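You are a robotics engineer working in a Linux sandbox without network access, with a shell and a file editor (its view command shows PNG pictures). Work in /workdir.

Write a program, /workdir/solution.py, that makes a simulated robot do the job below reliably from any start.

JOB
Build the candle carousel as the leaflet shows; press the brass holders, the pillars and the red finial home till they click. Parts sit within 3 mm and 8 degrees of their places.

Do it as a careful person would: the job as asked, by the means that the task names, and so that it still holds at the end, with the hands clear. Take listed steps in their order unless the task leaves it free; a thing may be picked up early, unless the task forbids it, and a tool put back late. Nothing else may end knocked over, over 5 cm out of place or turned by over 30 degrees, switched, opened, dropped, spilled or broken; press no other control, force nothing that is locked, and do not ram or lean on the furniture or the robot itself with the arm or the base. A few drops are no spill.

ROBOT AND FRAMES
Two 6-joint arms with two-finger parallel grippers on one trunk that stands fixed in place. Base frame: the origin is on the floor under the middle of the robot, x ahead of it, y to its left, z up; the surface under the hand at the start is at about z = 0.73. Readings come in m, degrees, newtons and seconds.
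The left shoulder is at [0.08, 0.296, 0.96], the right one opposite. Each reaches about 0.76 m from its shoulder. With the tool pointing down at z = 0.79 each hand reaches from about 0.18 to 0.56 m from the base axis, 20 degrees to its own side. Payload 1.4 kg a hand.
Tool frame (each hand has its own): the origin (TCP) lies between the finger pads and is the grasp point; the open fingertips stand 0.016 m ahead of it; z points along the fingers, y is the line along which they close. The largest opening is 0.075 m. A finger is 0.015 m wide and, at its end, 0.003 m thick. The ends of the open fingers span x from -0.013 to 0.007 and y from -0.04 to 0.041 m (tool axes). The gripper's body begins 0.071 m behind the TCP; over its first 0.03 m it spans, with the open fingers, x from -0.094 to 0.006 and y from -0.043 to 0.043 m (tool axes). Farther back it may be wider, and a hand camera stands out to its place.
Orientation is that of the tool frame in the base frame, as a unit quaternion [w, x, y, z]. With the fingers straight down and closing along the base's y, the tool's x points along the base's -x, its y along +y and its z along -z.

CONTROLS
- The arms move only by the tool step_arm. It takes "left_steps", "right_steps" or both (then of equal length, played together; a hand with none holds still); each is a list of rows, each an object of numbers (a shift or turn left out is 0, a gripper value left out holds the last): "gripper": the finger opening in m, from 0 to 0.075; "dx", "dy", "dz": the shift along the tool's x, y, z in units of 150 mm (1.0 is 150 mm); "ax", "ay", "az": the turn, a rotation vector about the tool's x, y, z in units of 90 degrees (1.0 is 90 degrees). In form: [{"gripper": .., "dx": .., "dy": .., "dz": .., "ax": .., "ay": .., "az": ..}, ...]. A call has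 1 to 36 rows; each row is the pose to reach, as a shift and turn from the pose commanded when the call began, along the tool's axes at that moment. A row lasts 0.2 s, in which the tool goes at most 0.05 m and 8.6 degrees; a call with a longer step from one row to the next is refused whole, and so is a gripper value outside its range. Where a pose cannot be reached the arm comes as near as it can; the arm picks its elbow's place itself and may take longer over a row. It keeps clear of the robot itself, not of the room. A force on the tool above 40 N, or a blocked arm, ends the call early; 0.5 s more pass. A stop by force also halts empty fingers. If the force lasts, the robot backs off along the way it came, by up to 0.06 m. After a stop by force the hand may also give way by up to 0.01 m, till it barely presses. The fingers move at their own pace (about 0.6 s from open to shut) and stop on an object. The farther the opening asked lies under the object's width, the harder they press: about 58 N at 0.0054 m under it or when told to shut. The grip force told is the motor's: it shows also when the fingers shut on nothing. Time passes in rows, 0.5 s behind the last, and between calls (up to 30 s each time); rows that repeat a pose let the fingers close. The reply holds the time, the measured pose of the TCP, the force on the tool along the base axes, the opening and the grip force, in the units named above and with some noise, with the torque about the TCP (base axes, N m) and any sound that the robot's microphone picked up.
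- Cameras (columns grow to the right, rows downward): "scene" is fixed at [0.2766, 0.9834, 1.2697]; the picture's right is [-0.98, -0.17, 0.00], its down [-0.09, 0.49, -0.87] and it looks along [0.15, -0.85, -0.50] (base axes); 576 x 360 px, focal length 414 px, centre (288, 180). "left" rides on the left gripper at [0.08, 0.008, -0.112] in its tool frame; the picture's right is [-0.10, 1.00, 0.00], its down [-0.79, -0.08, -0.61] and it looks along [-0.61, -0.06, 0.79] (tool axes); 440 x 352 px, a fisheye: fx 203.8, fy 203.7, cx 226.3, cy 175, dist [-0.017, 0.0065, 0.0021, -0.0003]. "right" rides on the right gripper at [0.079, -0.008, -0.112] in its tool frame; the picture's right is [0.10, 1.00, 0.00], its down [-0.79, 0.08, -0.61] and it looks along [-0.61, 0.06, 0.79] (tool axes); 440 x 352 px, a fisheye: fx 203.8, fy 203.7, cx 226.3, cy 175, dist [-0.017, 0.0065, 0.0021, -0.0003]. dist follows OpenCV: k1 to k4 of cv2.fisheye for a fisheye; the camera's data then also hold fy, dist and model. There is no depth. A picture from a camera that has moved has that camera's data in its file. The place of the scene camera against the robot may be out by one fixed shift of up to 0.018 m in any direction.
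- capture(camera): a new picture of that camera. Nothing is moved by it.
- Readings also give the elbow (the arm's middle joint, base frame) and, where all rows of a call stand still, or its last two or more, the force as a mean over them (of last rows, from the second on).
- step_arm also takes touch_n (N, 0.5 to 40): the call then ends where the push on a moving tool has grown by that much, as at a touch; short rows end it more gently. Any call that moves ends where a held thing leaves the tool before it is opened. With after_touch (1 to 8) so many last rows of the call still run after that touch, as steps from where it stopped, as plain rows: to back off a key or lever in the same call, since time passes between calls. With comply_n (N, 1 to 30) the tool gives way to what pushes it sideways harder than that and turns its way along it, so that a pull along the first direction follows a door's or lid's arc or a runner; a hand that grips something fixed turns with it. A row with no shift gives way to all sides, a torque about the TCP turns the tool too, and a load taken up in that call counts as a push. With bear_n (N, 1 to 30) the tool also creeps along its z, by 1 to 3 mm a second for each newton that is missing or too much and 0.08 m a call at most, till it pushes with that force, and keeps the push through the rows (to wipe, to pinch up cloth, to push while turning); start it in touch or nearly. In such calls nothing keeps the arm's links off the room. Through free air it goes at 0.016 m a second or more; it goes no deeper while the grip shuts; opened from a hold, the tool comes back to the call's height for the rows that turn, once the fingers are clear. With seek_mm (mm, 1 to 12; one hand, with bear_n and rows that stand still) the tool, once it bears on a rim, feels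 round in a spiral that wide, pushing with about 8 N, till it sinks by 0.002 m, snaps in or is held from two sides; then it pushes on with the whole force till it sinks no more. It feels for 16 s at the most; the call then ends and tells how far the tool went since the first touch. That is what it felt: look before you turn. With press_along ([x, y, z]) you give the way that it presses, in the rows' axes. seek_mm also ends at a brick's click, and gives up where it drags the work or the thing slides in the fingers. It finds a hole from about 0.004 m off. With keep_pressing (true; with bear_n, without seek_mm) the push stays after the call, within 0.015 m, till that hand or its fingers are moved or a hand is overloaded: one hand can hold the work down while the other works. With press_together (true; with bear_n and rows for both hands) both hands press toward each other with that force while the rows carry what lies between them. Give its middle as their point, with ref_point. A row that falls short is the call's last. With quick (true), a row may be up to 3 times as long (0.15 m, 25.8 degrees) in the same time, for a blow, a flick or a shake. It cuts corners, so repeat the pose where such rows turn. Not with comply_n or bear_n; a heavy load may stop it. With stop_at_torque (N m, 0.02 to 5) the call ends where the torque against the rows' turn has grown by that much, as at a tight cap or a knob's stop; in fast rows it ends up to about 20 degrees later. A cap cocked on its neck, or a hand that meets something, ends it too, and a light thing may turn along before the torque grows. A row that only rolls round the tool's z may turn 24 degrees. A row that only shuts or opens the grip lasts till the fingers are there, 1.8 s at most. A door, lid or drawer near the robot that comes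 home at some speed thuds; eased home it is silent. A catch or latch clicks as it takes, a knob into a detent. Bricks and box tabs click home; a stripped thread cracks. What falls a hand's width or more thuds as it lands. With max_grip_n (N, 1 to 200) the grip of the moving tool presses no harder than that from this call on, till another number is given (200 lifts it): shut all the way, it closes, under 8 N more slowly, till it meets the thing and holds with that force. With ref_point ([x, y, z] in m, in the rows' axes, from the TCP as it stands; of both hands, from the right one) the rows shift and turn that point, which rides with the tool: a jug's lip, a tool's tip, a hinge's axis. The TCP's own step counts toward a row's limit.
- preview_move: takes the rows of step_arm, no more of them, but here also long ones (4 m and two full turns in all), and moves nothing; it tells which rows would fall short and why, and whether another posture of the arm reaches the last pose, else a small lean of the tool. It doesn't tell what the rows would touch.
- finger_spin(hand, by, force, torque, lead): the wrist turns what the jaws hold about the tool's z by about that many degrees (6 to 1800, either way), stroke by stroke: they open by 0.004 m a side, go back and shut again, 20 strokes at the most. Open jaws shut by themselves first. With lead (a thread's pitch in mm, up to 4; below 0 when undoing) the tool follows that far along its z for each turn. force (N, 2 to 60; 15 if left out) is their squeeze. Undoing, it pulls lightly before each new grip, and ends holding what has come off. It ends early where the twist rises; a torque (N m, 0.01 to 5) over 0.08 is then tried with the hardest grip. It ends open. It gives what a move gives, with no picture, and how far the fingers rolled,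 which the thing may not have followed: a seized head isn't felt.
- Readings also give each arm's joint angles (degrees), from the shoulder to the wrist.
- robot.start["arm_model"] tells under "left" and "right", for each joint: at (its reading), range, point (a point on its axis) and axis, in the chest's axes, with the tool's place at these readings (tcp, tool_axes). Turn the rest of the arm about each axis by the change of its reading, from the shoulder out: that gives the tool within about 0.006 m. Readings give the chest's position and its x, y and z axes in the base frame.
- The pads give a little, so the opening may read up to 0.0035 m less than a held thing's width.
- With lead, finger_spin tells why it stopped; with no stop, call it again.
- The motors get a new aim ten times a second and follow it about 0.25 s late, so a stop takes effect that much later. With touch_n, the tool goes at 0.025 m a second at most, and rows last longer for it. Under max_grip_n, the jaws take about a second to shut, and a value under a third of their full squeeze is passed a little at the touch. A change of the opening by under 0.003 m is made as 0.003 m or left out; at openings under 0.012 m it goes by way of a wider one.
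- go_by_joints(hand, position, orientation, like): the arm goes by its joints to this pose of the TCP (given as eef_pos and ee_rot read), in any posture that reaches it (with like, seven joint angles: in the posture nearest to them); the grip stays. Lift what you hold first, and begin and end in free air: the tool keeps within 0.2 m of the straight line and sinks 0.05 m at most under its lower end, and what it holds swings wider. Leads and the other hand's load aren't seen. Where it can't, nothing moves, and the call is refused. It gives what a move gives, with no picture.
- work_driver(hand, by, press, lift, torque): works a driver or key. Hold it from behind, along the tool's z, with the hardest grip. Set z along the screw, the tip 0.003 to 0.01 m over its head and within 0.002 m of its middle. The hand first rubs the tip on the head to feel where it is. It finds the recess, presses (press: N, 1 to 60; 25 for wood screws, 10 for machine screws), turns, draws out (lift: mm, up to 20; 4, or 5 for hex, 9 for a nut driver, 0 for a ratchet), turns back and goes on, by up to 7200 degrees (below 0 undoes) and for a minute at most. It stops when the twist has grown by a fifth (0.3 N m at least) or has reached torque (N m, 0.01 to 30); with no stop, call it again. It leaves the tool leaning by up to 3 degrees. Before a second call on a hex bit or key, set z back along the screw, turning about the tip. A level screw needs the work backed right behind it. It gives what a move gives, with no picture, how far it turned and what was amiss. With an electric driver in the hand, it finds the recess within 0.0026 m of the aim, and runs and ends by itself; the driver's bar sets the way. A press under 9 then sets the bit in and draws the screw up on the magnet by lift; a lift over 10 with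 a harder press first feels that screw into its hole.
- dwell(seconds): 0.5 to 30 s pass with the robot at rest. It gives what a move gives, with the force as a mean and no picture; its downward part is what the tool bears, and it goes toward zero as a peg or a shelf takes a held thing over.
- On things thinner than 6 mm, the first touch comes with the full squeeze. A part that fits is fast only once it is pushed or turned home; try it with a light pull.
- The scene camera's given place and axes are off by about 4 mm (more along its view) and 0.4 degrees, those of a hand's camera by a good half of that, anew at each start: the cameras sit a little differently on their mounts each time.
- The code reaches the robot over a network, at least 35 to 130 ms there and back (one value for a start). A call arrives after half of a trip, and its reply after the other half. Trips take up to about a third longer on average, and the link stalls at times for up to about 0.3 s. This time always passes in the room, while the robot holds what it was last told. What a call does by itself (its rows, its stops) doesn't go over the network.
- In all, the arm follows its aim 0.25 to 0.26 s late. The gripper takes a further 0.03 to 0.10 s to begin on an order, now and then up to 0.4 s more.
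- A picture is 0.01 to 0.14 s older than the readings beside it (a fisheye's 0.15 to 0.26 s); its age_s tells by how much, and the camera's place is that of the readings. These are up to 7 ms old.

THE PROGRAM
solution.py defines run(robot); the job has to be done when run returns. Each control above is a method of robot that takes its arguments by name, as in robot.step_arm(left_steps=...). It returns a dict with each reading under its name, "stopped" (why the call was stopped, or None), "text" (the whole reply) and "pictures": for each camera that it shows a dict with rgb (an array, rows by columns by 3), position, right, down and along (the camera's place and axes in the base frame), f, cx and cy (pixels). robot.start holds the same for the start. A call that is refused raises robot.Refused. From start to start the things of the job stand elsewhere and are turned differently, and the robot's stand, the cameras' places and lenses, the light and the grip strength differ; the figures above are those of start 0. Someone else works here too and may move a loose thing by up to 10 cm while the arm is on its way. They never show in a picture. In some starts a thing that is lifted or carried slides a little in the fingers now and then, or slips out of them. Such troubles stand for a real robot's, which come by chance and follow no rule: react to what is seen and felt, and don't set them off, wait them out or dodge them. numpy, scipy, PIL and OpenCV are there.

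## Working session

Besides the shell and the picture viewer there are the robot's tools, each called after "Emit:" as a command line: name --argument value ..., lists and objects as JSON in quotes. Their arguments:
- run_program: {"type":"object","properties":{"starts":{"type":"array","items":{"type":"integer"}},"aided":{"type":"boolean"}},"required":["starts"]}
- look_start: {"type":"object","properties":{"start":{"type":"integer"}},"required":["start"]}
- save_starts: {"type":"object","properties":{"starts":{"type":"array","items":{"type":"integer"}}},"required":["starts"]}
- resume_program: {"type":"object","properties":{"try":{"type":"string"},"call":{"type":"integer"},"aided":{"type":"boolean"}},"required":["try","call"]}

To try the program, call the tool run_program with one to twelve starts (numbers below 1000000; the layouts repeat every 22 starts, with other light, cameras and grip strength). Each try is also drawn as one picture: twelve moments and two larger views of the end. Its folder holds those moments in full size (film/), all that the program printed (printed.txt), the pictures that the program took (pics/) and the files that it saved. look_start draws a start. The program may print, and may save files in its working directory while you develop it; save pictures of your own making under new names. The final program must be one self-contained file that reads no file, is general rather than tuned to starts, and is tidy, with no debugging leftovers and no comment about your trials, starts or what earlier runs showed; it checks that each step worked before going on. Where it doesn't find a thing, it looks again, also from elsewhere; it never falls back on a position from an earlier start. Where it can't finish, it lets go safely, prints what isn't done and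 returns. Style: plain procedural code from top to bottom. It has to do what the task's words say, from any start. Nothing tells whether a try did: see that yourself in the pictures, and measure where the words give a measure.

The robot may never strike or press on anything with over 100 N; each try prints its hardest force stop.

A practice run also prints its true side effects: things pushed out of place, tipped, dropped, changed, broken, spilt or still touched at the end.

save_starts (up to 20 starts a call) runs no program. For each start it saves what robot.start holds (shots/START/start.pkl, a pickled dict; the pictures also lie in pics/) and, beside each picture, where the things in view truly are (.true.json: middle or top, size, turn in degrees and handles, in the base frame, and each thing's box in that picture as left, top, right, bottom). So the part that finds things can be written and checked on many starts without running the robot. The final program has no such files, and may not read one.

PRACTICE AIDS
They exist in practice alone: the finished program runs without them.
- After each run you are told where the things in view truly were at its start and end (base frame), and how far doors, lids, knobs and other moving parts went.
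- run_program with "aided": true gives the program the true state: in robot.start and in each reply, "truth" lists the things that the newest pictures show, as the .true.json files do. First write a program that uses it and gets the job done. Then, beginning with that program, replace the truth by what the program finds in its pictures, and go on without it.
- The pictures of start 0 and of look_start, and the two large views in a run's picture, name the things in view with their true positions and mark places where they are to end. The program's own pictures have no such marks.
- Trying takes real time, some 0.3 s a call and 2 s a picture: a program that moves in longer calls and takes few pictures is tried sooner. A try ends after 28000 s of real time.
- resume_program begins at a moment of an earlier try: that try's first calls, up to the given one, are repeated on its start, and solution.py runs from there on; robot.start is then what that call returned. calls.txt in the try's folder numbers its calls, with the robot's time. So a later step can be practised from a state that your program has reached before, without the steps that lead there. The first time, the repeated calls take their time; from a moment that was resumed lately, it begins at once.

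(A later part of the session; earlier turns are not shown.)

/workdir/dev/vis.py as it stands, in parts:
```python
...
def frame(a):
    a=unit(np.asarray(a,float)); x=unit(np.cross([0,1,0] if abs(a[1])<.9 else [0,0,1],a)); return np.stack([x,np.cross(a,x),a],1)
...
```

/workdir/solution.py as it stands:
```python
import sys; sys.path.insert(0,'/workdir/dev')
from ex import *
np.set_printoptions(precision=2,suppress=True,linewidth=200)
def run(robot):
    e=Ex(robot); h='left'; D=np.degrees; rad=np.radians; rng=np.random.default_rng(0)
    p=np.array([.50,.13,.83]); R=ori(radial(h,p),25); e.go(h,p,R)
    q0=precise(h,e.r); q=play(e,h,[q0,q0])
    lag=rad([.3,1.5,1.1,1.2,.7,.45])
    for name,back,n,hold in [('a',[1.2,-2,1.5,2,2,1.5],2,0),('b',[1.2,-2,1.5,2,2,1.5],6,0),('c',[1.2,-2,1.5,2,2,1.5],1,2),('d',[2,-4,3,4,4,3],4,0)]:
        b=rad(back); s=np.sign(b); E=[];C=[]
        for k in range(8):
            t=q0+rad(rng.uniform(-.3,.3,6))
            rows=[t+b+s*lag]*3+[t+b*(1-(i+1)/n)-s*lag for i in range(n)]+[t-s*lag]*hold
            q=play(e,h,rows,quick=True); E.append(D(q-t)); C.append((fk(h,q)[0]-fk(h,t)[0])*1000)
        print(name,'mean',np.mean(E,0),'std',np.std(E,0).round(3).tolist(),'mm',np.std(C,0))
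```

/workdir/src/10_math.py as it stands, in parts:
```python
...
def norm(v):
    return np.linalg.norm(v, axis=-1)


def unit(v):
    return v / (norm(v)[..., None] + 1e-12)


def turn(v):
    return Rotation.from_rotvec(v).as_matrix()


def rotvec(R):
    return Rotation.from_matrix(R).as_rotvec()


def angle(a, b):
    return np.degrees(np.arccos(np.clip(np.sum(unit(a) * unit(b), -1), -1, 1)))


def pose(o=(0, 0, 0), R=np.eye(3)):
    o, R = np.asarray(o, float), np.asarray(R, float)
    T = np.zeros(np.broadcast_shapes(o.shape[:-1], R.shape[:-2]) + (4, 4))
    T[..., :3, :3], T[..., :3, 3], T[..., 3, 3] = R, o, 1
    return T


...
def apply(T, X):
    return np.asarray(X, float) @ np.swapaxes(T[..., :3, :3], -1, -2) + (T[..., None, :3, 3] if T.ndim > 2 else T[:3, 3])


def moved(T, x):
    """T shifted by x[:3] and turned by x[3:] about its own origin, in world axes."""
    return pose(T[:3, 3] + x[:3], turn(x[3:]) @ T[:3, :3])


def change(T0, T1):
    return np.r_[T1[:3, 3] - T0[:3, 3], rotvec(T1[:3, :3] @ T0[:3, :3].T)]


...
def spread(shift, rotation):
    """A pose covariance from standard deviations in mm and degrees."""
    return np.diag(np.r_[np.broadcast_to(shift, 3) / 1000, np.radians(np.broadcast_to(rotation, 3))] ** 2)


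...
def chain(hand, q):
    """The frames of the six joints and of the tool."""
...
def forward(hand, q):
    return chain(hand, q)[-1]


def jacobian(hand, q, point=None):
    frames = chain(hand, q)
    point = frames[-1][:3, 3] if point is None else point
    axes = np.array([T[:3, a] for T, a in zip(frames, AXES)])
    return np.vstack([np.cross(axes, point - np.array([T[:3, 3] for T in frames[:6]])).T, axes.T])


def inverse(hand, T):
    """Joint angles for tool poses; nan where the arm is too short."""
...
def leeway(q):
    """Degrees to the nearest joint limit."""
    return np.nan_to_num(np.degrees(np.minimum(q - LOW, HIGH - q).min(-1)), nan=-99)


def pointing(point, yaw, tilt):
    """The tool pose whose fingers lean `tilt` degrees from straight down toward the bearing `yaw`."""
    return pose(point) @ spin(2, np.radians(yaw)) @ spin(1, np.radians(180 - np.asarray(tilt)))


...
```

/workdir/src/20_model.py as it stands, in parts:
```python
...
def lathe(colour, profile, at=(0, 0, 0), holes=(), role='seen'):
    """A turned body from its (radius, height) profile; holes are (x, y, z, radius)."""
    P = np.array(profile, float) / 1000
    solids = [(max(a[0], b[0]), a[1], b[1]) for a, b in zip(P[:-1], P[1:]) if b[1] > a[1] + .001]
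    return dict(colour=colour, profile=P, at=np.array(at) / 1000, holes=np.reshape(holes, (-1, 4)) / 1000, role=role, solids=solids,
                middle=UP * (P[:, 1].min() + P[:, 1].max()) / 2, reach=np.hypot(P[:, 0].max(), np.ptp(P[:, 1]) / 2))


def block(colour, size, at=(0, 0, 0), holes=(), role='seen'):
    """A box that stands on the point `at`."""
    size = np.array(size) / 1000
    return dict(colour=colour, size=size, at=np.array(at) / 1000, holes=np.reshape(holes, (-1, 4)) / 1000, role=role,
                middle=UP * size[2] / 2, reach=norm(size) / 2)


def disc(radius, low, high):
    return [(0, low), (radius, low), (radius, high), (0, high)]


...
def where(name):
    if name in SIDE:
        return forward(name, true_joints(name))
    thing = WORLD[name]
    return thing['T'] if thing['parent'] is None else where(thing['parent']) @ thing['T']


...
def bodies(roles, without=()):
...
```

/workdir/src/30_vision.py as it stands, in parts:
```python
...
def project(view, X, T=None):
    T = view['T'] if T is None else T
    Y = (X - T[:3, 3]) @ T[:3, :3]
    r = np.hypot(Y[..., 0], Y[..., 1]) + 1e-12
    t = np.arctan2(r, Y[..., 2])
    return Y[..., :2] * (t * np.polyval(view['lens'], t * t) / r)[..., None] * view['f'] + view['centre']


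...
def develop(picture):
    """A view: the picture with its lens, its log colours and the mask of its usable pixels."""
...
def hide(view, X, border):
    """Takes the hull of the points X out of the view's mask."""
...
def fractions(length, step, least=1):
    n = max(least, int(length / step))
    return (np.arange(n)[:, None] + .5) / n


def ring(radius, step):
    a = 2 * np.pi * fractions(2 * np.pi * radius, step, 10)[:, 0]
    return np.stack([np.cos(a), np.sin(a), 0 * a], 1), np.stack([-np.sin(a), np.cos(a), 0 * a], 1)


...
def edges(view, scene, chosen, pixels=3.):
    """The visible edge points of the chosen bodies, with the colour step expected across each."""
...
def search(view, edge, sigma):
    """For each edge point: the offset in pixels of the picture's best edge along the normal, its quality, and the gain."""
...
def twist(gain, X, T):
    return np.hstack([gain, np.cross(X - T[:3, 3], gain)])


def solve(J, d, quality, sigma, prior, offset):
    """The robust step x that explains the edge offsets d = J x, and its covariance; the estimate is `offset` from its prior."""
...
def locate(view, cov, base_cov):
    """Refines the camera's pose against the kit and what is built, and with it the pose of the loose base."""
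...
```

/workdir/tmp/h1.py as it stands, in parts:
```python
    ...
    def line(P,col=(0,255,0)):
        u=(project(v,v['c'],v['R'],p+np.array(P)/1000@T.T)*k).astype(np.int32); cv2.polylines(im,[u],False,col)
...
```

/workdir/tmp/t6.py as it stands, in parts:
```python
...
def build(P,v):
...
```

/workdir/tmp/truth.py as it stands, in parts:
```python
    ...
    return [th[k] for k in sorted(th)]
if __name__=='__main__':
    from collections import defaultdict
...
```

```bash
cd /workdir; cat > src/40_space.py <<'E'
# ---------------------------------------------------------------- room to move

# height along the tool, x of the finger's far edge and its thickness (mm)
FINGER = [(14.5, -6, 3), (10, -10.5, 4.5), (4, -14, 6), (-3, -19.5, 7.2), (-11, -25, 9.4), (-20, -31, 12), (-31, -41, 16), (-45, -55, 20), (-59, -94, 24)]
WRIST = np.array([(x, y, -81, 12) for x in (-84, -62, -42, -22, 0) for y in (-34, -12, 12, 34)] + [(-44, 0, z, 33) for z in (-110, -135, -160, -185)]
                 + [(-88, 0, -166, 35), (89, 0, -124, 26)] + [(x, 0, -126, 11) for x in (-5, 10, 25, 40, 55)]) / 1000


def hand_balls(opening):
    """Rows of x, y, z, radius that fill the hand, in the tool's frame."""
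    finger = [(x, side * (opening * 500 + thick / 2), z, thick / 2) for z, far, thick in FINGER for side in (-1, 1)
              for x in np.linspace(far + thick / 2, 7 - thick / 2, 4 + (z < -50))]
    return np.vstack([np.array(finger) / 1000, WRIST])


def load_balls(kind):
    """Balls that fill a part, in its own frame."""
    balls = []
    for body in SHAPES[kind]:
        if 'size' in body:
            balls += [(0, y, .005, .012) for y in np.linspace(-.07, .07, 9)]
        for r, low, high in body.get('solids', ()):
            if r > .016:
                t = (high - low) / 2
                balls += [(x, y, low + t, t) for x, y, _ in ring(r - t, .015)[0] * (r - t)]
            else:
                balls += [(0, 0, z, r) for z in low + (high - low) * fractions(high - low, max(r, .008))[:, 0]]
    return np.array(balls)


def arm_balls(hand, Q, balls):
    """The centres and radii of the balls of hand and arm at the joint angles Q."""
    frames = chain(hand, Q)
    joints = [T[..., None, :3, 3] for T in frames]
    links = [joints[a] + (joints[a + 1] - joints[a]) * fractions(n, 1) for a, n in ((1, 4), (2, 6))] + [joints[3]]
    centres = np.concatenate([apply(frames[-1], balls[:, :3])] + links, -2)
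    return centres, np.r_[balls[:, 3], np.full(11, .04)]


def distance(body, X):
    Y = (X - body['T'][:3, 3]) @ body['T'][:3, :3]
    if 'size' in body:
        d = np.abs(Y - body['middle']) - body['size'] / 2
        return norm(np.maximum(d, 0)) + np.minimum(d.max(-1), 0)
    r, low, high = np.array(body['solids']).T
    a, b = np.hypot(Y[:, 0], Y[:, 1])[:, None] - r, np.abs(Y[:, 2:] - (low + high) / 2) - (high - low) / 2
    return (np.hypot(np.maximum(a, 0), np.maximum(b, 0)) + np.minimum(np.maximum(a, b), 0)).min(1)


def room(hand, Q, balls, scene, allowance=0., cap=.05):
    """The least gap, up to cap, between arm and scene at each of the joint angles Q; balls far from the fingertips count as larger."""
    X, radius = arm_balls(hand, Q, balls)
    radius = radius + allowance * np.r_[np.clip(norm(balls[:, :3]) / .1 - .2, 0, 1), np.ones(11)]
    n, gap = len(radius), np.full(X.shape[0] * X.shape[1], cap)
    X, radius = X.reshape(-1, 3), np.tile(radius, len(Q))
    squares = (X * X).sum(1)
    for body in scene:
        middle = apply(body['T'], body['middle'])
        near = np.nonzero(squares - 2 * X @ middle + middle @ middle < (body['reach'] + radius + cap) ** 2)[0]
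        if len(near):
            gap[near] = np.minimum(gap[near], distance(body, X[near]) - radius[near])
    return gap.reshape(-1, n).min(1)


def obstacles(hand, without=(), other_arm=True):
    """All that this hand may run into."""
    scene = bodies(('seen', 'backdrop', 'solid'), (hand,) + tuple(without))
    if other_arm:
        other = OTHER[hand]
        X, radius = arm_balls(other, true_joints(other), hand_balls(ARM[other]['opening']))
        for x, r in zip(X, radius):
            if r > .03 or r == .026:
                scene.append(dict(lathe('room', disc(1000 * r + 10, -1000 * r - 10, 1000 * r + 10)), T=pose(x)))
        wide = ARM[other]['opening'] * 1000
        scene.append(dict(block('room', (120, max(wide + 66, 100), 60)), T=where(other) @ pose((-.043, 0, -.1))))
        scene.append(dict(block('room', (62, wide + 44, 60)), T=where(other) @ pose((-.019, 0, -.04))))
        scene.append(dict(block('room', (110, 36, 36)), T=where(other) @ pose((.03, 0, -.144))))
    return scene


def own_balls(hand):
    """The balls of the hand as it is, with what it carries."""
    balls = [hand_balls(ARM[hand]['opening'])]
    for name, thing in WORLD.items():
        if thing['parent'] == hand:
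            load = load_balls(thing['kind'])
            balls.append(np.column_stack([apply(thing['T'], load[:, :3]), load[:, 3]]))
    return np.vstack(balls)


def travel(a, b):
    """Roughly how far the hand goes between two sets of joint angles."""
    return norm((a - b) * [.5, .5, .4, .25, .18, .12])


def between(a, b, step):
    return np.linspace(a, b, int(np.ceil(travel(a, b) / step)) + 1)[1:] if travel(a, b) > 1e-9 else b[None]


def route(hand, goal, margin=.025):
    """Waypoints of a free path from the arm's place to the joint angles `goal`, or None."""
    start, balls, scene = true_joints(hand), own_balls(hand), obstacles(hand)
    ends = room(hand, np.array([start, goal]), balls, scene)

    def free(a, b):
        Q = between(a, b, .012)
        need = np.minimum(ends[0] - .003 + .2 * travel(Q, start), ends[1] - .003 + .2 * travel(Q, goal))
        good = room(hand, Q, balls, scene) >= np.minimum(need, margin)
        return Q[:len(Q) if good.all() else good.argmin()], good.all()

    if free(start, goal)[1]:
        return [goal]
    trees = [[[start]], [[goal]]]
    for attempt in range(200):
        target = start + (goal - start) * RNG.random() + RNG.standard_normal(6) * min(.15 + .01 * attempt, .7) - [0, .3, .1, 0, 0, 0]
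        target, tips = np.clip(target, LOW, HIGH), {}
        for side in (attempt % 2, 1 - attempt % 2):
            branch = min(trees[side], key=lambda path: travel(path[-1], target))
            Q, reached = free(branch[-1], target)
            if not len(Q):
                break
            target, tips[side] = Q[-1], branch + [Q[-1]]
            trees[side].append(tips[side])
        if len(tips) == 2 and reached:
            path, short = tips[0] + tips[1][-2::-1], [start]
            while len(path) > 1:
                path = path[next(i for i in range(len(path) - 1, 0, -1) if i == 1 or free(path[0], path[i])[1]):]
                short.append(path[0])
            return short[1:]
    return None


E
cat > src/50_arm.py <<'E'
# ---------------------------------------------------------------- what the arms read, and where they truly are

WIDE = .075
BACKLASH = np.radians([.35, 0, 0, 0, 0, 0])
DRIFT = spread(1.5, .35)
STIFFNESS = np.array([80, 80, 80, 10, 10, 10])
MOUNT = {'left': pose((.0795, .0077, -.1121), turn(np.radians([-28.45, -31.36, 91.76]))),
         'right': pose((.0795, -.0077, -.1121), turn(np.radians([-30.58, -27.72, 81.08])))}
# the outline of a fingertip as its camera sees it (mm, y from the finger's inner face)
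TIP = np.array([(-31.1, 0, -21.4), (-21.1, 0, -5.4), (-14.2, 0, 3.7), (-8.2, .4, 13.7), (4.8, .8, 18.6), (4.8, 3.8, 16.7),
                (4.8, 5.4, 7.7), (4.8, 7.2, -3.3), (4.8, 11.2, -17.3)]) / 1000


def read_pose(reply, hand):
    return pose(reply[hand + '_eef_pos'], Rotation.from_quat(np.roll(reply[hand + '_ee_rot'], -1)).as_matrix())


def read_joints(reply, hand):
    """The joint readings, sharpened by the finer reading of the tool's pose."""
    a, s = np.radians(reply[hand + '_joint angles']), -SIDE[hand]
    q = np.array([s * a[0], a[1], a[3], a[4], s * (a[5] - np.pi / 2), s * a[6]])
    weight = np.repeat([1e4, 1.2e3], 3)
    J = np.vstack([jacobian(hand, q) * weight[:, None], np.eye(6) / 6e-4])
    return q + np.linalg.lstsq(J, np.r_[change(forward(hand, q), read_pose(reply, hand)) * weight, np.zeros(6)], rcond=None)[0]


def wake(robot):
    WORLD.clear()
    for hand in SIDE:
        cov = np.zeros((12, 12))
        cov[:6, :6] = np.diag(np.radians([1.2, 1.2, 1.2, 2.5, 2.5, 2.5]) ** 2)
        cov[6:, 6:] = DRIFT
        ARM[hand] = dict(q=read_joints(robot.start, hand), aim=read_pose(robot.start, hand), opening=robot.start[hand + '_opening'],
                         error=np.zeros(12), cov=cov, slack=np.zeros(6), mount=MOUNT[hand], mount_cov=spread(2.5, .001), still=False,
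                         lag=np.radians([.3, 1.4, 1, 1.2, .7, .45]), sag=np.zeros(6), kick=np.radians([1.05, 2.8, 2, 2.05, 1.6, 1.2]))


def note(reply):
    """Takes in a reply. What is known of an arm's local error fades as the arm moves on."""
    for hand, arm in ARM.items():
        q = read_joints(reply, hand)
        keep = np.exp(-max(travel(q, arm['q']) - .0005, 0) / .25)
        fade = np.repeat([1, keep], 6)
        arm['error'], arm['cov'] = arm['error'] * fade, arm['cov'] * np.outer(fade, fade)
        arm['cov'][6:, 6:] += (1 - keep ** 2) * DRIFT
        arm['slack'] = np.clip(arm['slack'] - (q - arm['q']), -BACKLASH / 2, BACKLASH / 2)
        arm.update(q=q, opening=reply[hand + '_opening'], force=np.array(reply[hand + '_wrist_force']))
    return reply


def true_joints(hand):
    arm = ARM[hand]
    q = arm['q'] + arm['slack'] + arm['error'][:6]
    J = jacobian(hand, q)
    return q + np.linalg.solve(J.T @ J + 1e-6 * np.eye(6), J.T @ arm['error'][6:])


def learn(hand, expected, view):
    """Updates the arm's error from a camera pose that was expected and then measured."""
    arm = ARM[hand]
    H = error_gain(hand)
    S = H @ arm['cov'] @ H.T
    gain = arm['cov'] @ H.T @ np.linalg.inv(S)
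    arm['error'] = arm['error'] + gain @ change(expected, view['T'])
    arm['cov'] = arm['cov'] - gain @ (S - view['cov']) @ gain.T
    arm['error'][6:] += change(where(hand), view['T'] @ inv(arm['mount']))


def error_gain(hand):
    """How the camera's pose depends on the joint offsets and on the local error."""
    q, eye = true_joints(hand), (where(hand) @ ARM[hand]['mount'])[:3, 3]
    return np.hstack([jacobian(hand, q, eye), jacobian(hand, q, eye) @ np.linalg.pinv(jacobian(hand, q))])


def calibrate(hand, view):
    """Finds the camera's place on its hand from the outline of the empty fingers."""
    arm, rows = ARM[hand], []
    for side in (-1, 1):
        P = (TIP + [0, arm['opening'] / 2, 0]) * [1, side, 1]
        rows += [np.r_[a + f * (b - a), (a - b) * side] for a, b in zip(P[:-1], P[1:]) for f in (.125, .375, .625, .875)]
    X, tangent = np.split(np.array(rows), 2, 1)
    bare = dict(view, T=arm['mount'])
    for sigma in (4, 2, 1):
        edge = dict(X=X, side=unit(np.cross(X - bare['T'][:3, 3], tangent)), want=np.tile([0, 0, 1.2], (len(X), 1)))
        d, quality, gain = search(bare, edge, sigma)
        x, cov = solve(-twist(gain, X, bare['T']), d, quality, sigma, np.linalg.inv(arm['mount_cov']), change(arm['mount'], bare['T']))
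        bare['T'] = moved(bare['T'], x)
    arm['mount'], arm['mount_cov'] = bare['T'], cov + spread(.4, .001)


def hide_hand(view, hand, border):
    T, half = where(hand), ARM[hand]['opening'] / 2
    for side in (-1, 1):
        levels = [[(x, side * (half + y / 1000), z / 1000) for x in (far / 1000, .007) for y in (0, thick)] for z, far, thick in [(17, -5, 3)] + FINGER + [(-75, -94, 26)]]
        for a, b in zip(levels[:-1], levels[1:]):
            hide(view, apply(T, a + b), border)


def hide_arm(view, hand):
    X, radius = arm_balls(hand, true_joints(hand), WRIST)
    for x, r in zip(X, radius):
        across = np.linalg.svd((x - view['T'][:3, 3])[None])[2][1:]
        if norm(x - view['T'][:3, 3]) > 1.5 * r:
            hide(view, x + (r + .004) * ring(1, 1)[0][:, :2] @ across, 2)


def shoot(robot, hand, bare=False):
    """A picture from where the hand is believed to be, with both hands masked out."""
    if not ARM[hand]['still'] or not ARM[OTHER[hand]]['still']:
        note(robot.dwell(seconds=.5))
        for arm in ARM.values():
            arm['still'] = True
    view = develop(robot.capture(camera=hand)['pictures'][hand])
    if bare:
        calibrate(hand, view)
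    view['T'] = where(hand) @ ARM[hand]['mount']
    hide_hand(view, hand, 2)
    hide_hand(view, OTHER[hand], 3)
    hide_arm(view, OTHER[hand])
    return view


def look(robot, hand, bare=False, touched=False):
    """A picture whose camera is located against the kit; this also corrects the arm's error."""
    view = shoot(robot, hand, bare)
    expected, H = view['T'], error_gain(hand)
    lever = jacobian(hand, true_joints(hand), expected[:3, 3])
    ARM[hand]['cov'][6:, 6:] += spread(.3, .08)
    cov = H @ ARM[hand]['cov'] @ H.T
    locate(view, cov, spread((2, 2, .01), (.01, .01, 1)) if touched else spread((.1, .1, .01), (.01, .01, .05)))
    if view['fit'] > .2:
        learn(hand, expected, view)
    return view


# ---------------------------------------------------------------- moving

def command(robot, hand, Q, opening=None, **options):
    """Sends rows of motor aims; returns the last reply."""
    arm = ARM[hand]
    for first in range(0, len(Q), 36):
        poses = forward(hand, np.asarray(Q[first:first + 36]))
        steps = inv(arm['aim']) @ poses
        values = np.hstack([steps[:, :3, 3] / .15, rotvec(steps[:, :3, :3]) / (np.pi / 2)])
        rows = [dict(zip(('dx', 'dy', 'dz', 'ax', 'ay', 'az'), row), **({} if opening is None else {'gripper': opening})) for row in values.tolist()]
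        reply = note(robot.step_arm(**{hand + '_steps': rows}, **(options or {'quick': True})))
        arm['aim'], arm['still'] = poses[-1], False
        if reply['stopped']:
            break
    return reply


def drive(robot, hand, Q, opening=None):
    """Follows true joint angles row by row. Each aim leads by the joint's friction, which is learned on the way."""
    arm = ARM[hand]
    Q = np.asarray(Q) - (true_joints(hand) - arm['q'] - arm['slack'])
    steps = np.diff(np.vstack([arm['q'] + arm['slack'], Q]), axis=0)
    way = np.clip(steps / np.radians(.08), -1, 1)
    Q = Q + way * BACKLASH / 2
    reply = command(robot, hand, Q + way * arm['lag'] + arm['sag'], opening)
    if not reply['stopped']:
        short = np.clip(Q[-1] - arm['q'], -.015, .015) * (np.abs(way[-2:].sum(0)) == 2)
        arm['lag'] = np.clip(arm['lag'] + .2 * short * way[-1], 0, .06)
        arm['sag'] = arm['sag'] + .2 * short
    return reply


def ease(Q, step=.035):
    """Rows along the waypoints Q that start and end gently."""
    s = np.r_[0, np.cumsum(np.maximum(travel(Q[1:], Q[:-1]), np.abs(np.diff(Q, axis=0)).sum(1) * .12) + 1e-9)]
    f = np.linspace(0, 1, int(np.ceil(1.4 * s[-1] / step)) + 3)[1:]
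    f = f - .8 * np.sin(2 * np.pi * f) / (2 * np.pi)
    return np.stack([np.interp(f * s[-1], s, column) for column in Q.T], 1)


def go(robot, hand, T, opening=None):
    """Takes the hand to a pose along a free path; tells whether there was one."""
    goal = inverse(hand, T)
    path = route(hand, goal) if leeway(goal) > -1 else None
    return path is not None and not drive(robot, hand, ease(np.array([true_joints(hand)] + path)), opening)['stopped']


def straight(hand, T0, T1, n):
    x = change(T0, T1)
    return inverse(hand, np.array([moved(T0, f * x) for f in np.linspace(0, 1, n + 1)[1:]]))


def glide(robot, hand, T, step=.008, opening=None):
    """Moves the hand along a straight line."""
    Q = straight(hand, where(hand), T, 10)
    Q = np.vstack([true_joints(hand), Q[~np.isnan(Q).any(1)]])
    return drive(robot, hand, ease(Q, step), opening)


def grip(robot, hand, opening):
    arm = ARM[hand]
    return command(robot, hand, [arm['q'] + arm['sag']] * 5, opening)


E
cat > build.py <<'E'
import glob,sys
src=''.join(open(f).read() for f in sorted(glob.glob('/workdir/src/*.py')))
open('/workdir/lib.py','w').write(src)
extra=''.join(open(f).read() for f in sys.argv[1:])
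open('/workdir/solution.py','w').write((src+extra).rstrip()+'\n')
E
mkdir -p exp; cat > exp/common.py <<'E'
import pickle,time,os
np.set_printoptions(precision=2,suppress=True,linewidth=200)
D=np.degrees; rad=np.radians
LOG=[]
def keep(view,tag):
    LOG.append(dict(tag=tag,view={k:(v.astype(np.uint8) if k=='image' else v) for k,v in view.items() if k!='colours'},world=pickle.loads(pickle.dumps(WORLD)),arm=pickle.loads(pickle.dumps(ARM))))
    return view
def dump(): pickle.dump(LOG,open('log.pkl','wb'))
def mm(x): return np.r_[x[:3]*1000,D(x[3:])]
def setup(robot,B):
    wake(robot)
    add('kit',pose((B[0],B[1],MAT))); add('base',where('kit'),'kit')
    at=lambda x,y,z:where('kit')@pose(np.array([x,y,z])/1000)
    for i,y in enumerate((-170,-230,-290,-350)): add(f'candle {i}',at(-145,y,0),'kit')
    for i,y in enumerate((-165,-230)): add(f'pillar {i}',at(25,y,3),'kit')
    add('crossbar',at(118,-240,12.5),'kit')
def setup6(robot):
    setup(robot,(.475,.07))
    add('turntable',pose((.5,-.26,.744)),'kit')
    for i,p in enumerate([(.294,.172,MAT),(.379,.338,MAT),(.3,.467,MAT)]): add(f'holder {i}',pose(p))
    for i,p in enumerate([(.277,-.197,.73),(.286,-.026,MAT),(.455,-.177,MAT)]): add(f'fir {i}',pose(p))
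    add('fan',pose((.561,.412,MAT)))
def lk(robot,h,tag='',**kw):
    T0=where(h); b0=where('base'); t=time.time(); v=keep(look(robot,h,**kw),tag)
    print('look',h,tag,'fit %.2f'%v['fit'],'innov',mm(change(T0,where(h))),'base',mm(change(b0,where('base')))[[0,1,5]],'%.1fs'%(time.time()-t))
    return v
E
cat > exp/e1.py <<'E'
def run(robot):
    setup6(robot)
    r=robot.capture(camera='left'); print(list(r.keys()))
    for h in SIDE:
        lk(robot,h,bare=True)
    for h,ps in [('left',[((.36,.25,.93),10,10),((.42,.15,.88),-40,25),((.3,.35,.9),30,0)]),('right',[((.36,-.25,.96),10,20),((.42,-.05,.95),40,35),((.3,-.15,.9),0,0)])]:
        for p,y,t in ps:
            T=pointing(p,y,t); ok=go(robot,h,T); print(ok,mm(change(T,where(h)))); lk(robot,h,bare=True)
        print(h,'mount',mm(change(MOUNT[h],ARM[h]['mount'])),'err',D(ARM[h]['error'][:6]),'lag',D(ARM[h]['lag']),'sag',D(ARM[h]['sag']))
    h='left'; name='holder 1'
    G=lambda T,yaw,z:pointing(apply(T,[0,0,z]),yaw,25)
    T=G(where(name),5,.027)
    go(robot,h,T@pose((0,0,-.05))); v=lk(robot,h); T0=where(name); print(fit(name,[v],spread((4,4,.1),.3),True)[0],mm(change(T0,where(name))))
    T=G(where(name),5,.027); glide(robot,h,T,opening=.045); print('at grasp',mm(change(T,where(h)))); lk(robot,h)
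    r=grip(robot,h,0); print(r['text']); print(list(r['pictures'])); v=lk(robot,h,'held')
    T0=where(name); print(fit(name,[v],spread((2,2,.3),2))[0],mm(change(T0,where(name))))
    add(name,where(name),h); print('in hand',mm(change(pose(),inv(WORLD[name]['T']))))
    glide(robot,h,moved(where(h),np.r_[0,0,.05,0,0,0]))
    seat=where('base')@pose((-.061,.061,.020))
    T=pointing(apply(seat,[0,0,.027+.015]),-25,25); print(go(robot,h,T))
    print(go(robot,'right',pointing(apply(seat,[-.02,-.1,.035]),75,25)))
    for k in range(2):
        vs=[lk(robot,h,'hover'),lk(robot,'right','hover')]; T0=where(name); print(fit(name,vs,spread(1.5,2))[0],mm(change(T0,where(name))),'tip',mm(change(seat,where(name)))[:3],angle(where(name)[:3,2],UP))
        glide(robot,h,moved(where(h),np.r_[apply(seat,[0,0,.004])-where(name)[:3,3],0,0,0]))
    dump()
E
python build.py exp/common.py exp/e1.py
cat > tmp/fake.py <<'E'
"""Kinematic stand-in to catch syntax errors."""
import pickle,sys,numpy as np
sys.path.insert(0,'/workdir')
import importlib; S=importlib.import_module('solution')
class R:
    class Refused(Exception): pass
    def __init__(s,n):
        s.start=pickle.load(open(f'/workdir/shots/{n}/start.pkl','rb')); s.r=dict(s.start); s.T={h:S.read_pose(s.r,h) for h in S.SIDE}
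    def capture(s,camera): return s.r
    def dwell(s,seconds): return s.r
    def step_arm(s,**kw):
        for h in S.SIDE:
            if h+'_steps' in kw:
                w=kw[h+'_steps'][-1]; s.T[h]=s.T[h]@S.pose(np.array([w['dx'],w['dy'],w['dz']])*.15,S.turn(np.array([w['ax'],w['ay'],w['az']])*np.pi/2))
                q=np.degrees(S.inverse(h,s.T[h])); g=-S.SIDE[h]
                s.r[h+'_joint angles']=[g*q[0],q[1],0,q[2],q[3],g*q[4]+90,g*q[5]]; s.r[h+'_eef_pos']=s.T[h][:3,3]; s.r[h+'_ee_rot']=np.roll(S.Rotation.from_matrix(s.T[h][:3,:3]).as_quat(),1)
                if 'gripper' in w: s.r[h+'_opening']=max(w['gripper'],.02)
        return s.r
import os; os.chdir('/tmp'); S.run(R(int(sys.argv[1]) if len(sys.argv)>1 else 6))
E
python tmp/fake.py 2>&1 | cut -c1-170 | grep -v '^[a-z]*_[a-z ]*' | head -50
```

```text
['stopped', 'text', 'time', 'left_eef_pos', 'left_ee_rot', 'left_wrist_force', 'left_ft_torque', 'left_opening', 'left_gripper_force', 'left_joint angles', 'left_elbow', 
look left  fit 0.65 innov [ 0.06  0.28 -0.74  0.8  -1.03  3.  ] base [-0. -0.  0.] 0.3s
look right  fit 0.62 innov [ 1.27  3.92  3.27 -1.11 -2.7   2.09] base [-0.01  0.01 -0.  ] 0.2s
True [ 1.73  3.03  2.83  0.13 -1.57 -0.15]
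look left  fit 0.07 innov [0. 0. 0. 0. 0. 0.] base [ 0.  0. -0.] 0.2s
True [-1.33 -3.67 -9.35 -0.22  0.9  -0.83]
look left  fit 0.05 innov [0. 0. 0. 0. 0. 0.] base [-0.  0.  0.] 0.2s
True [-7.83  0.51  2.68  0.47  0.95  0.62]
look left  fit 0.07 innov [0. 0. 0. 0. 0. 0.] base [0. 0. 0.] 0.2s
left mount [-3.86  1.21  3.58  0.   -0.   -0.  ] err [-0.26 -0.41  0.49 -0.24 -1.31 -3.15] lag [0.14 0.88 0.7  0.68 0.42 0.22] sag [-0.04  0.17 -0.3   0.17  0.   -0.05]
True [ 0.84 -1.89  2.74  0.32 -1.57  0.2 ]
look right  fit 0.06 innov [0. 0. 0. 0. 0. 0.] base [0. 0. 0.] 0.3s
True [ 4.67  6.94 -2.71  0.46 -0.22  0.69]
look right  fit 0.06 innov [0. 0. 0. 0. 0. 0.] base [-0.  0.  0.] 0.2s
True [-5.3  -5.72  3.02 -0.99  0.4  -0.64]
look right  fit 0.08 innov [0. 0. 0. 0. 0. 0.] base [0. 0. 0.] 0.2s
right mount [-1.26 -5.18 -2.65 -0.   -0.    0.  ] err [ 1.83 -0.79 -0.3  -0.8   2.03 -0.24] lag [0.14 1.06 0.52 0.68 0.56 0.27] sag [ 0.04  0.   -0.13  0.17 -0.14 -0.  ]
look left  fit 0.10 innov [0. 0. 0. 0. 0. 0.] base [ 0. -0. -0.] 0.2s
0.021311613348608188 [-7.12  0.44 -0.01 -0.   -0.01  0.  ]
at grasp [ 1.62 -0.77 -3.33 -0.06  0.25 -0.08]
look left  fit 0.09 innov [0. 0. 0. 0. 0. 0.] base [-0. -0. -0.] 0.2s
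time: 0.0
chest position: [-0.0, -0.0, 0.96]
chest axes: [[1.0, -0.0002, 0.0], [0.0002, 1.0, 0.0], [0.0, 0.0, 1.0]]
['scene', 'right', 'left']
look left held fit 0.09 innov [0. 0. 0. 0. 0. 0.] base [0. 0. 0.] 0.2s
0.023896868740923116 [ 1.62  0.81  0.04 -0.38  0.7  -0.  ]
in hand [  1.25  -1.61  24.66  -6.66 154.37   1.84]
True
True
look left hover fit 0.11 innov [0. 0. 0. 0. 0. 0.] base [ 0.01 -0.   -0.  ] 0.2s
look right hover fit 0.08 innov [0. 0. 0. 0. 0. 0.] base [ 0.   -0.01  0.  ] 0.2s
0.0284483965407259 [-0.71 -0.1  -0.28  0.16 -0.31 -0.01] tip [-4.    3.97 12.3 ] 1.3324450693534253
look left hover fit 0.10 innov [0. 0. 0. 0. 0. 0.] base [ 0.01  0.   -0.  ] 0.2s
look right hover fit 0.08 innov [0. 0. 0. 0. 0. 0.] base [ 0.   -0.01  0.  ] 0.2s
0.012581733687910891 [-0.11  0.18 -0.25 -0.08  0.07  0.  ] tip [ 4.74 -1.41  4.57] 0.8301887290911758
```

Emit:
run_program --starts '[6]'

```text
start 6: the program ran to its end; ended at 66 s after 42 calls; force stops 0; side effects: carousel cup2 is still touched; picture: runs/010_start6/film.png
truly, at the start (base frame, m): carousel base middle [0.475, 0.07, 0.757], turned -90.0 degrees; small candle middle [0.33, -0.1, 0.774], turned -90.0 degrees; small candle middle [0.33, -0.16, 0.774], turned -90.0 degrees; small candle middle [0.33, -0.22, 0.774], turned -90.0 degrees; small candle middle [0.33, -0.28, 0.774], turned -90.0 degrees; white turntable middle [0.5, -0.26, 0.837], turned -90.0 degrees; wooden fir middle [0.277, -0.197, 0.76], turned 24.0 degrees; wooden fir middle [0.286, -0.026, 0.772], turned -75.0 degrees; wooden fir middle [0.455, -0.177, 0.772], turned -54.0 degrees; red crossbar middle [0.593, -0.17, 0.759], turned -90.0 degrees; fan wheel middle [0.561, 0.412, 0.757], turned 18.0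 degrees; turned pillar middle [0.5, -0.095, 0.815], turned -90.0 degrees; turned pillar middle [0.5, -0.16, 0.815], turned -90.0 degrees; brass candle holder middle [0.294, 0.172, 0.756], turned 8.0 degrees; brass candle holder middle [0.3, 0.467, 0.756], turned -169.0 degrees; brass candle holder middle [0.379, 0.338, 0.756], turned -78.0 degrees
truly, at the end (base frame, m): carousel base middle [0.475, 0.07, 0.757], turned -90.0 degrees; small candle middle [0.33, -0.1, 0.774], turned -90.0 degrees; small candle middle [0.33, -0.16, 0.774], turned -90.0 degrees; small candle middle [0.33, -0.22, 0.774], turned -90.0 degrees; small candle middle [0.33, -0.28, 0.774], turned -90.0 degrees; white turntable middle [0.5, -0.26, 0.837], turned -90.0 degrees; wooden fir middle [0.277, -0.197, 0.76], turned 24.0 degrees; wooden fir middle [0.286, -0.026, 0.772], turned -75.0 degrees; wooden fir middle [0.455, -0.177, 0.772], turned -54.0 degrees; red crossbar middle [0.593, -0.17, 0.759], turned -90.0 degrees; fan wheel middle [0.561, 0.412, 0.757], turned 18.0 degrees; turned pillar middle [0.5, -0.095, 0.815], turned -90.0 degrees; turned pillar middle [0.5, -0.16, 0.815], turned -90.0 degrees; brass candle holder middle [0.294, 0.172, 0.756], turned 8.0 degrees; brass candle holder middle [0.3, 0.467, 0.756], turned -169.0 degrees; brass candle holder middle [0.414, 0.131, 0.782], turned -107.0 degrees
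54]
look right  fit 0.62 innov [-3.16 -4.35 -0.91 -0.49 -0.36  0.14] base [-0.01  0.   -0.  ] 1.8s
True [ 0.89 -1.18 -4.28 -0.35  0.73 -0.54]
look right  fit 0.70 innov [ 0.12 -0.86 -3.24 -0.56 -0.44 -0.07] base [-0.02 -0.   -0.  ] 1.7s
True [-1.21  2.89  0.04  0.52  0.79  0.36]
look right  fit 0.65 innov [-0.28  3.85  0.62  0.59  0.05 -0.22] base [-0.01 -0.01 -0.  ] 1.5s
right mount [-1.19 -5.24 -2.7  -0.   -0.    0.  ] err [ 1.28 -1.11  0.4  -1.08  1.96 -0.97] lag [0.38 1.26 0.98 1.21 0.7  0.58] sag [ 0.    0.02 -0.04 -0.08  0.    0.03]
look left  fit 0.61 innov [ 0.36 -0.22  0.25 -0.2  -0.35  0.04] base [-0.01  0.   -0.  ] 1.6s
0.5667150161066471 [-0.25 -0.13 -0.    0.01 -0.01  0.  ]
at grasp [-0.9   0.53 -0.8   0.08  0.22  0.06]
look left  fit 0.57 innov [ 0.47 -0.22 -0.21 -0.18 -0.09 -0.1 ] base [-0.02  0.    0.  ] 1.9s
time: 44.6
left_eef_pos: [0.3789, 0.339, 0.7671]
left_ee_rot: [0.211, -0.014, 0.977, 0.01]
left_wrist_force: [-0.2, -0.2, 1.3]
left_mean force: [-0.2, -0.13, 0.81]
left_ft_torque: [-0.02, 0.01, 0.02]
left_opening: 0.0281
left_gripper_force: 58.6
left_joint angles: [-7.0, 20.5, 0.0, 136.9, -1.9, 88.7, -4.9]
left_elbow: [0.172, 0.314, 1.2068]
right_eef_pos: [0.2966, -0.1494, 0.8991]
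right_ee_rot: [-0.033, 0.021, 0.999, 0.016]
right_wrist_force: [2.1, 0.8, -0.3]
right_mean force: [2.06, 1.4, -0.07]
right_ft_torque: [0.03, -0.03, 0.0]
right_opening: 0.0749
right_gripper_force: 0.1
right_joint angles: [26.2, 15.0, 0.0, 107.0, 60.5, 86.6, 28.5]
right_elbow: [0.1391, -0.261, 1.2149]
left joints allow a turn about the tool's z of: [120.0, -130.0]
chest position: [-0.0, -0.0, 0.96]
chest axes: [[1.0, 0.0, 0.0], [0.0, 1.0, 0.0], [0.0, 0.0, 1.0]]
[]
look left held fit 0.58 innov [-0.03 -0.01 -0.28 -0.01  0.01  0.01] base [-0.01  0.    0.  ] 3.3s
0.6333319567950423 [-0.21  0.54 -0.11  0.41  0.32  0.  ]
in hand [ -0.29  -0.09  26.14  -6.84 154.68   0.75]
True
True
look left hover fit 0.66 innov [-0.61  1.04 -0.74  0.28 -0.24 -0.21] base [0.01 0.   0.  ] 3.8s
look right hover fit 0.64 innov [-0.74 -3.26 -4.46 -0.49 -0.34 -0.17] base [-0.01  0.02 -0.  ] 1.9s
0.5860168848096037 [ 0.94 -0.11  0.03 -0.51 -0.88 -0.01] tip [-1.25  1.11 13.59] 0.8972478270369488
look left hover fit 0.65 innov [ 0.16 -0.12 -0.14 -0.07 -0.02  0.02] base [ 0.01  0.   -0.  ] 4.0s
look right hover fit 0.64 innov [ 0.32 -0.62 -0.42 -0.03 -0.03 -0.07] base [-0.03  0.03 -0.  ] 1.2s
0.5545709408710888 [-0.02  0.06  0.13 -0.08 -0.67 -0.01] tip [-0.63  0.78  6.99] 1.3671383328274191
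```

```bash
cd /workdir
cat > tmp/show.py <<'E'
"""show.py run out half zoom idx[:name] ...   crops of logged views with the model's edges; half=0 -> whole picture"""
import sys,pickle,glob; sys.path.insert(0,'/workdir')
from lib import *
def load(run): return pickle.load(open(glob.glob(f'/workdir/runs/{run}*/log.pkl')[0],'rb'))
def restore(l):
    WORLD.clear(); WORLD.update(pickle.loads(pickle.dumps(l['world']))); ARM.update(pickle.loads(pickle.dumps(l['arm'])))
    v=dict(l['view']); v['image']=v['image'].astype(np.float32); g=np.log(cv2.GaussianBlur(v['image'],(0,0),.6)+10)
    v['colours']=np.dstack([g[...,0]-g[...,1],g[...,1]-g[...,2],g.mean(2)]); return v
def paint(v,half,k,name=None,dots=True,text=''):
    im=cv2.resize(v['image'].astype(np.uint8)[...,::-1],None,fx=k,fy=k,interpolation=cv2.INTER_CUBIC)
    if dots:
        scene=bodies(('seen','backdrop')); e=edges(v,scene,[i for i,b in enumerate(scene) if b['role']=='seen'],2)
        for p in project(v,e['X']): cv2.circle(im,tuple(np.round((p+.5)*k-.5).astype(int)),int(k>3),(255,255,0),-1)
    if half:
        u=project(v,apply(where(name),SHAPES[WORLD[name]['kind']][0]['middle'])) if isinstance(name,str) else project(v,np.array(name)) if name is not None else np.array([226,150])
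        im=cv2.getRectSubPix(im,(int(2*half*k),)*2,tuple((u+.5)*k))
    else: im=im[:int(235*k)]
    im=im[::-1,::-1].copy(); cv2.putText(im,text,(3,12),0,.45,(0,255,255),1); return im
def sheet(ims,cols,out='/workdir/tmp/a.png'):
    ims=list(ims)
    while len(ims)%cols and len(ims)>cols: ims.append(ims[0]*0)
    cv2.imwrite(out,np.vstack([np.hstack(ims[i:i+cols]) for i in range(0,len(ims),cols)]))
if __name__=='__main__':
    L=load(sys.argv[1])
    if len(sys.argv)==2: print([(i,l['tag']) for i,l in enumerate(L)]); sys.exit()
    cols,half,k=int(sys.argv[2]),float(sys.argv[3]),float(sys.argv[4]); ims=[]
    for a in sys.argv[5:]:
        i,_,name=a.partition(':'); dots=not i.endswith('n'); i=int(i.rstrip('n')); v=restore(L[i])
        ims.append(paint(v,half,k,name.replace('_',' ') or None,dots,f"{i} {L[i]['tag']}"))
    sheet(ims,cols)
E
python tmp/show.py 010; python tmp/show.py 010 4 32 5 8n:holder_1 10n:holder_1 13n:holder_1 14n:holder_1 8:holder_1 10:holder_1 13:holder_1 14:holder_1; head -20 runs/010_start6/printed.txt
```

```text
[(0, ''), (1, ''), (2, ''), (3, ''), (4, ''), (5, ''), (6, ''), (7, ''), (8, ''), (9, ''), (10, 'held'), (11, 'hover'), (12, 'hover'), (13, 'hover'), (14, 'hover')]
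['stopped', 'text', 'taken', 'pictures']
look left  fit 0.65 innov [-0.01  0.38 -0.79  0.79 -1.04  3.01] base [-0.   -0.01  0.  ] 1.6s
look right  fit 0.62 innov [ 1.32  3.83  3.44 -1.11 -2.74  2.05] base [-0.    0.01 -0.  ] 1.0s
True [-1.46 -1.61 -1.05 -0.56  0.69  0.18]
look left  fit 0.68 innov [ 0.34 -0.85  1.3  -0.59 -0.25  0.06] base [ 0.01 -0.01 -0.  ] 1.6s
True [-1.71  2.1  -2.47  0.47  0.36  0.58]
look left  fit 0.64 innov [-0.28  0.9  -0.58  0.01 -0.21 -0.15] base [ 0.01 -0.   -0.  ] 1.7s
True [ 0.54 -2.75 -0.6  -0.32  0.37 -0.66]
look left  fit 0.71 innov [ 2.22  0.81  1.59 -0.43 -0.69  0.39] base [ 0. -0. -0.] 1.7s
left mount [-3.84  1.22  3.59  0.   -0.   -0.  ] err [-0.05 -0.49  0.4  -0.23 -0.85 -3.04] lag [0.43 1.49 0.96 1.27 0.81 0.62] sag [ 0.09 -0.07 -0.04 -0.06  0.02  0.12]
True [ 0.02 -2.75  0.92 -0.38 -0.37 -0.54]
look right  fit 0.62 innov [-3.16 -4.35 -0.91 -0.49 -0.36  0.14] base [-0.01  0.   -0.  ] 1.8s
True [ 0.89 -1.18 -4.28 -0.35  0.73 -0.54]
look right  fit 0.70 innov [ 0.12 -0.86 -3.24 -0.56 -0.44 -0.07] base [-0.02 -0.   -0.  ] 1.7s
True [-1.21  2.89  0.04  0.52  0.79  0.36]
look right  fit 0.65 innov [-0.28  3.85  0.62  0.59  0.05 -0.22] base [-0.01 -0.01 -0.  ] 1.5s
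right mount [-1.19 -5.24 -2.7  -0.   -0.    0.  ] err [ 1.28 -1.11  0.4  -1.08  1.96 -0.97] lag [0.38 1.26 0.98 1.21 0.7  0.58] sag [ 0.    0.02 -0.04 -0.08  0.    0.03]
look left  fit 0.61 innov [ 0.36 -0.22  0.25 -0.2  -0.35  0.04] base [-0.01  0.   -0.  ] 1.6s
0.5667150161066471 [-0.25 -0.13 -0.    0.01 -0.01  0.  ]
at grasp [-0.9   0.53 -0.8   0.08  0.22  0.06]
```

View /workdir/tmp/a.png

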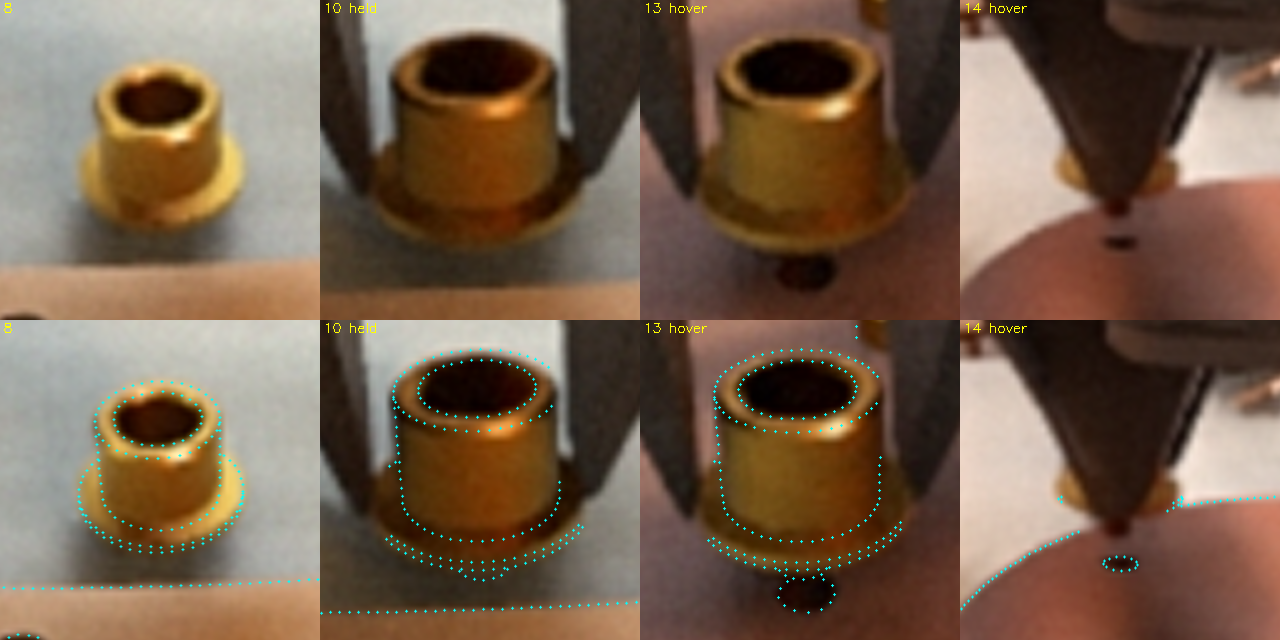

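```bash
cd /workdir; cat >> src/50_arm.py <<'E'
def nudge(robot, hand, dq, load=np.zeros(6)):
    """A small step of some joints. A short pulse frees a joint from its friction for a moment; its size is learned."""
    arm, gain = ARM[hand], np.array([.5, .5, .5, .38, .32, .5])
    q, way = arm['q'], np.sign(dq)
    dq = dq + (arm['slack'] + way * BACKLASH / 2) * np.abs(way)
    small = np.abs(dq) < np.radians([.7, .5, .5, .9, .7, .7])
    rest, lead = q + arm['sag'] + load, dq + way * arm['lag']
    pulse = np.where(small, way * arm['kick'] + dq / gain, lead + .5 * way * arm['lag'])
    reply = command(robot, hand, [rest, rest + pulse, rest + np.where(small, dq, lead)])
    short = (q + dq - arm['q']) * way * small
    arm['kick'] = arm['kick'] + np.clip(.5 * short / gain + np.radians(.15) * (short > .8 * np.abs(dq)), -.008, .008)
    return reply


def settle(robot, hand, point, target, tolerance, tries=6):
    """Nudges a point of the tool to a target until it is within the tolerance along x, y and z; tells whether it is."""
    for attempt in range(tries + 1):
        at = apply(where(hand), point)
        miss = (target - at) / tolerance
        if norm(miss) < 1 or attempt == tries:
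            return norm(miss) < 1
        J, options = jacobian(hand, true_joints(hand), at), []
        J = np.vstack([J[:3] / np.reshape(tolerance, (-1, 1)), J[3:] / np.radians(3)])
        for joints in ([3], [4], [0], [3, 4], [0, 3], [1, 3, 4], [0, 1, 3], [2, 4], [1, 2, 4], [0, 1, 2]):
            dq = np.zeros(6)
            dq[joints] = np.linalg.lstsq(J[:, joints], np.r_[miss, 0, 0, 0], rcond=None)[0]
            doubt = (np.radians([.05, .15, .15, .05, .04, .05]) + .15 * np.abs(dq)) * (dq != 0)
            options.append((norm(J @ dq - np.r_[miss, 0, 0, 0]) ** 2 + .5 * np.sum((J * doubt) ** 2), dq))
        nudge(robot, hand, min(options, key=lambda option: option[0])[1])


E
cat >> exp/common.py <<'E'
_nudge=nudge
def nudge(robot,hand,dq,load=np.zeros(6)):
    q=ARM[hand]['q']+ARM[hand]['slack']; r=_nudge(robot,hand,dq,load)
    if VERB: print('   nudge',D(dq),'got',D(ARM[hand]['q']+ARM[hand]['slack']-q))
    return r
VERB=False
PAD=np.array([-.002,0,.008])
def grasp_pose(T,s,yaw,tilt): return pointing(apply(T,[0,0,s]),yaw,tilt)@pose(-PAD)
def quickpick(robot,h,name,s,yaw,tilt,opening=.045):
    T=grasp_pose(where(name),s,yaw,tilt)
    go(robot,h,moved(T@pose((0,0,-.03)),np.r_[0,0,.03,0,0,0]),opening); v=lk(robot,h); fit(name,[v],spread((4,4,.1),.3),True)
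    T=grasp_pose(where(name),s,yaw,tilt); glide(robot,h,T); lk(robot,h); settle(robot,h,PAD,apply(T,PAD),np.array([.0015,.0015,.0015]))
    r=grip(robot,h,0); v=lk(robot,h,'held'); fit(name,[v],spread((2,2,.1),1)); add(name,where(name),h)
    print('opening',ARM[h]['opening'],'in hand',apply(WORLD[name]['T'],[0,0,s])*1000)
    glide(robot,h,moved(where(h),np.r_[0,0,.05,0,0,0]))
def warm(robot):
    for h in SIDE: lk(robot,h,bare=True)
    for h,p,y,t in [('left',(.36,.25,.93),10,10),('right',(.36,-.2,.96),30,20)]:
        go(robot,h,pointing(p,y,t)); lk(robot,h,bare=True)
E
cat > exp/e2.py <<'E'
def run(robot):
    global VERB
    setup6(robot); warm(robot); h='left'; name='holder 1'; arm=ARM[h]
    quickpick(robot,h,name,.023,5,25)
    seat=where('base')@pose((-.061,.061,.020))
    go(robot,h,grasp_pose(seat,.023+.02,-25,25))
    print(go(robot,'right',pointing(apply(seat,[.035,-.075,.03]),100,25)))
    def measure(tag):
        vs=[lk(robot,h,tag),lk(robot,'right',tag)]; f,c=fit(name,vs,spread(1,1))
        print(tag,'tip',mm(change(seat,where(name)))[:3],'tilt',D(where(name)[:2,2]),'sd',np.sqrt(np.diag(c))[:3]*1000,'F',arm['force'])
    measure('hover')
    glide(robot,h,moved(where(h),np.r_[apply(seat,[0,0,.003])-where(name)[:3,3],0,0,0])); measure('low')
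    for k,off in enumerate([(0,2),(0,1.3),(0,.8),(0,0)]):
        VERB=k<1
        J=jacobian(h,true_joints(h),where(name)[:3,3])[:3,1]; tip=WORLD[name]['T'][:3,3]
        for _ in range(2):
            z=np.clip(where(name)[2,3]-seat[2,3],.001,.004)
            print('settle',settle(robot,h,tip,apply(seat,np.r_[off,0]/1000)+J*z/J[2],np.array([.0003,.0003,.002]),4))
        measure('aim'); z=where(name)[2,3]-seat[2,3]; print('  lands at',(where(name)[:3,3]-J*z/J[2]-seat[:3,3])*1000)
        q=arm['q']+arm['sag']; d=np.zeros(6); d[1]=-z/J[2]+arm['lag'][1]+rad(1.5)
        r=command(robot,h,[q+d*f for f in np.linspace(0,1,8)]); print(r.get('sound'),r['stopped']); measure('down')
        if k<3: glide(robot,h,moved(where(h),np.r_[0,0,seat[2,3]+.004-where(name)[2,3],0,0,0])); print('up',mm(change(seat,where(name)))[:3])
    dump()
E
sed -i 's/^    print(.look./    if VERB or v["fit"]<.4: print("look"/' exp/common.py
python build.py exp/common.py exp/e2.py; python tmp/fake.py 2>&1 | tail -3
```

```text
look left down fit 0.10 innov [0. 0. 0. 0. 0. 0.] base [ 0.   -0.01 -0.  ] 0.2s
look right down fit 0.07 innov [0. 0. 0. 0. 0. 0.] base [-0.   -0.01 -0.  ] 0.2s
down tip [ -2.93  -0.44 -13.14] tilt [ 7.67 -9.57] sd [0.82 0.63 0.78] F [0.5 1.  0.1]
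```

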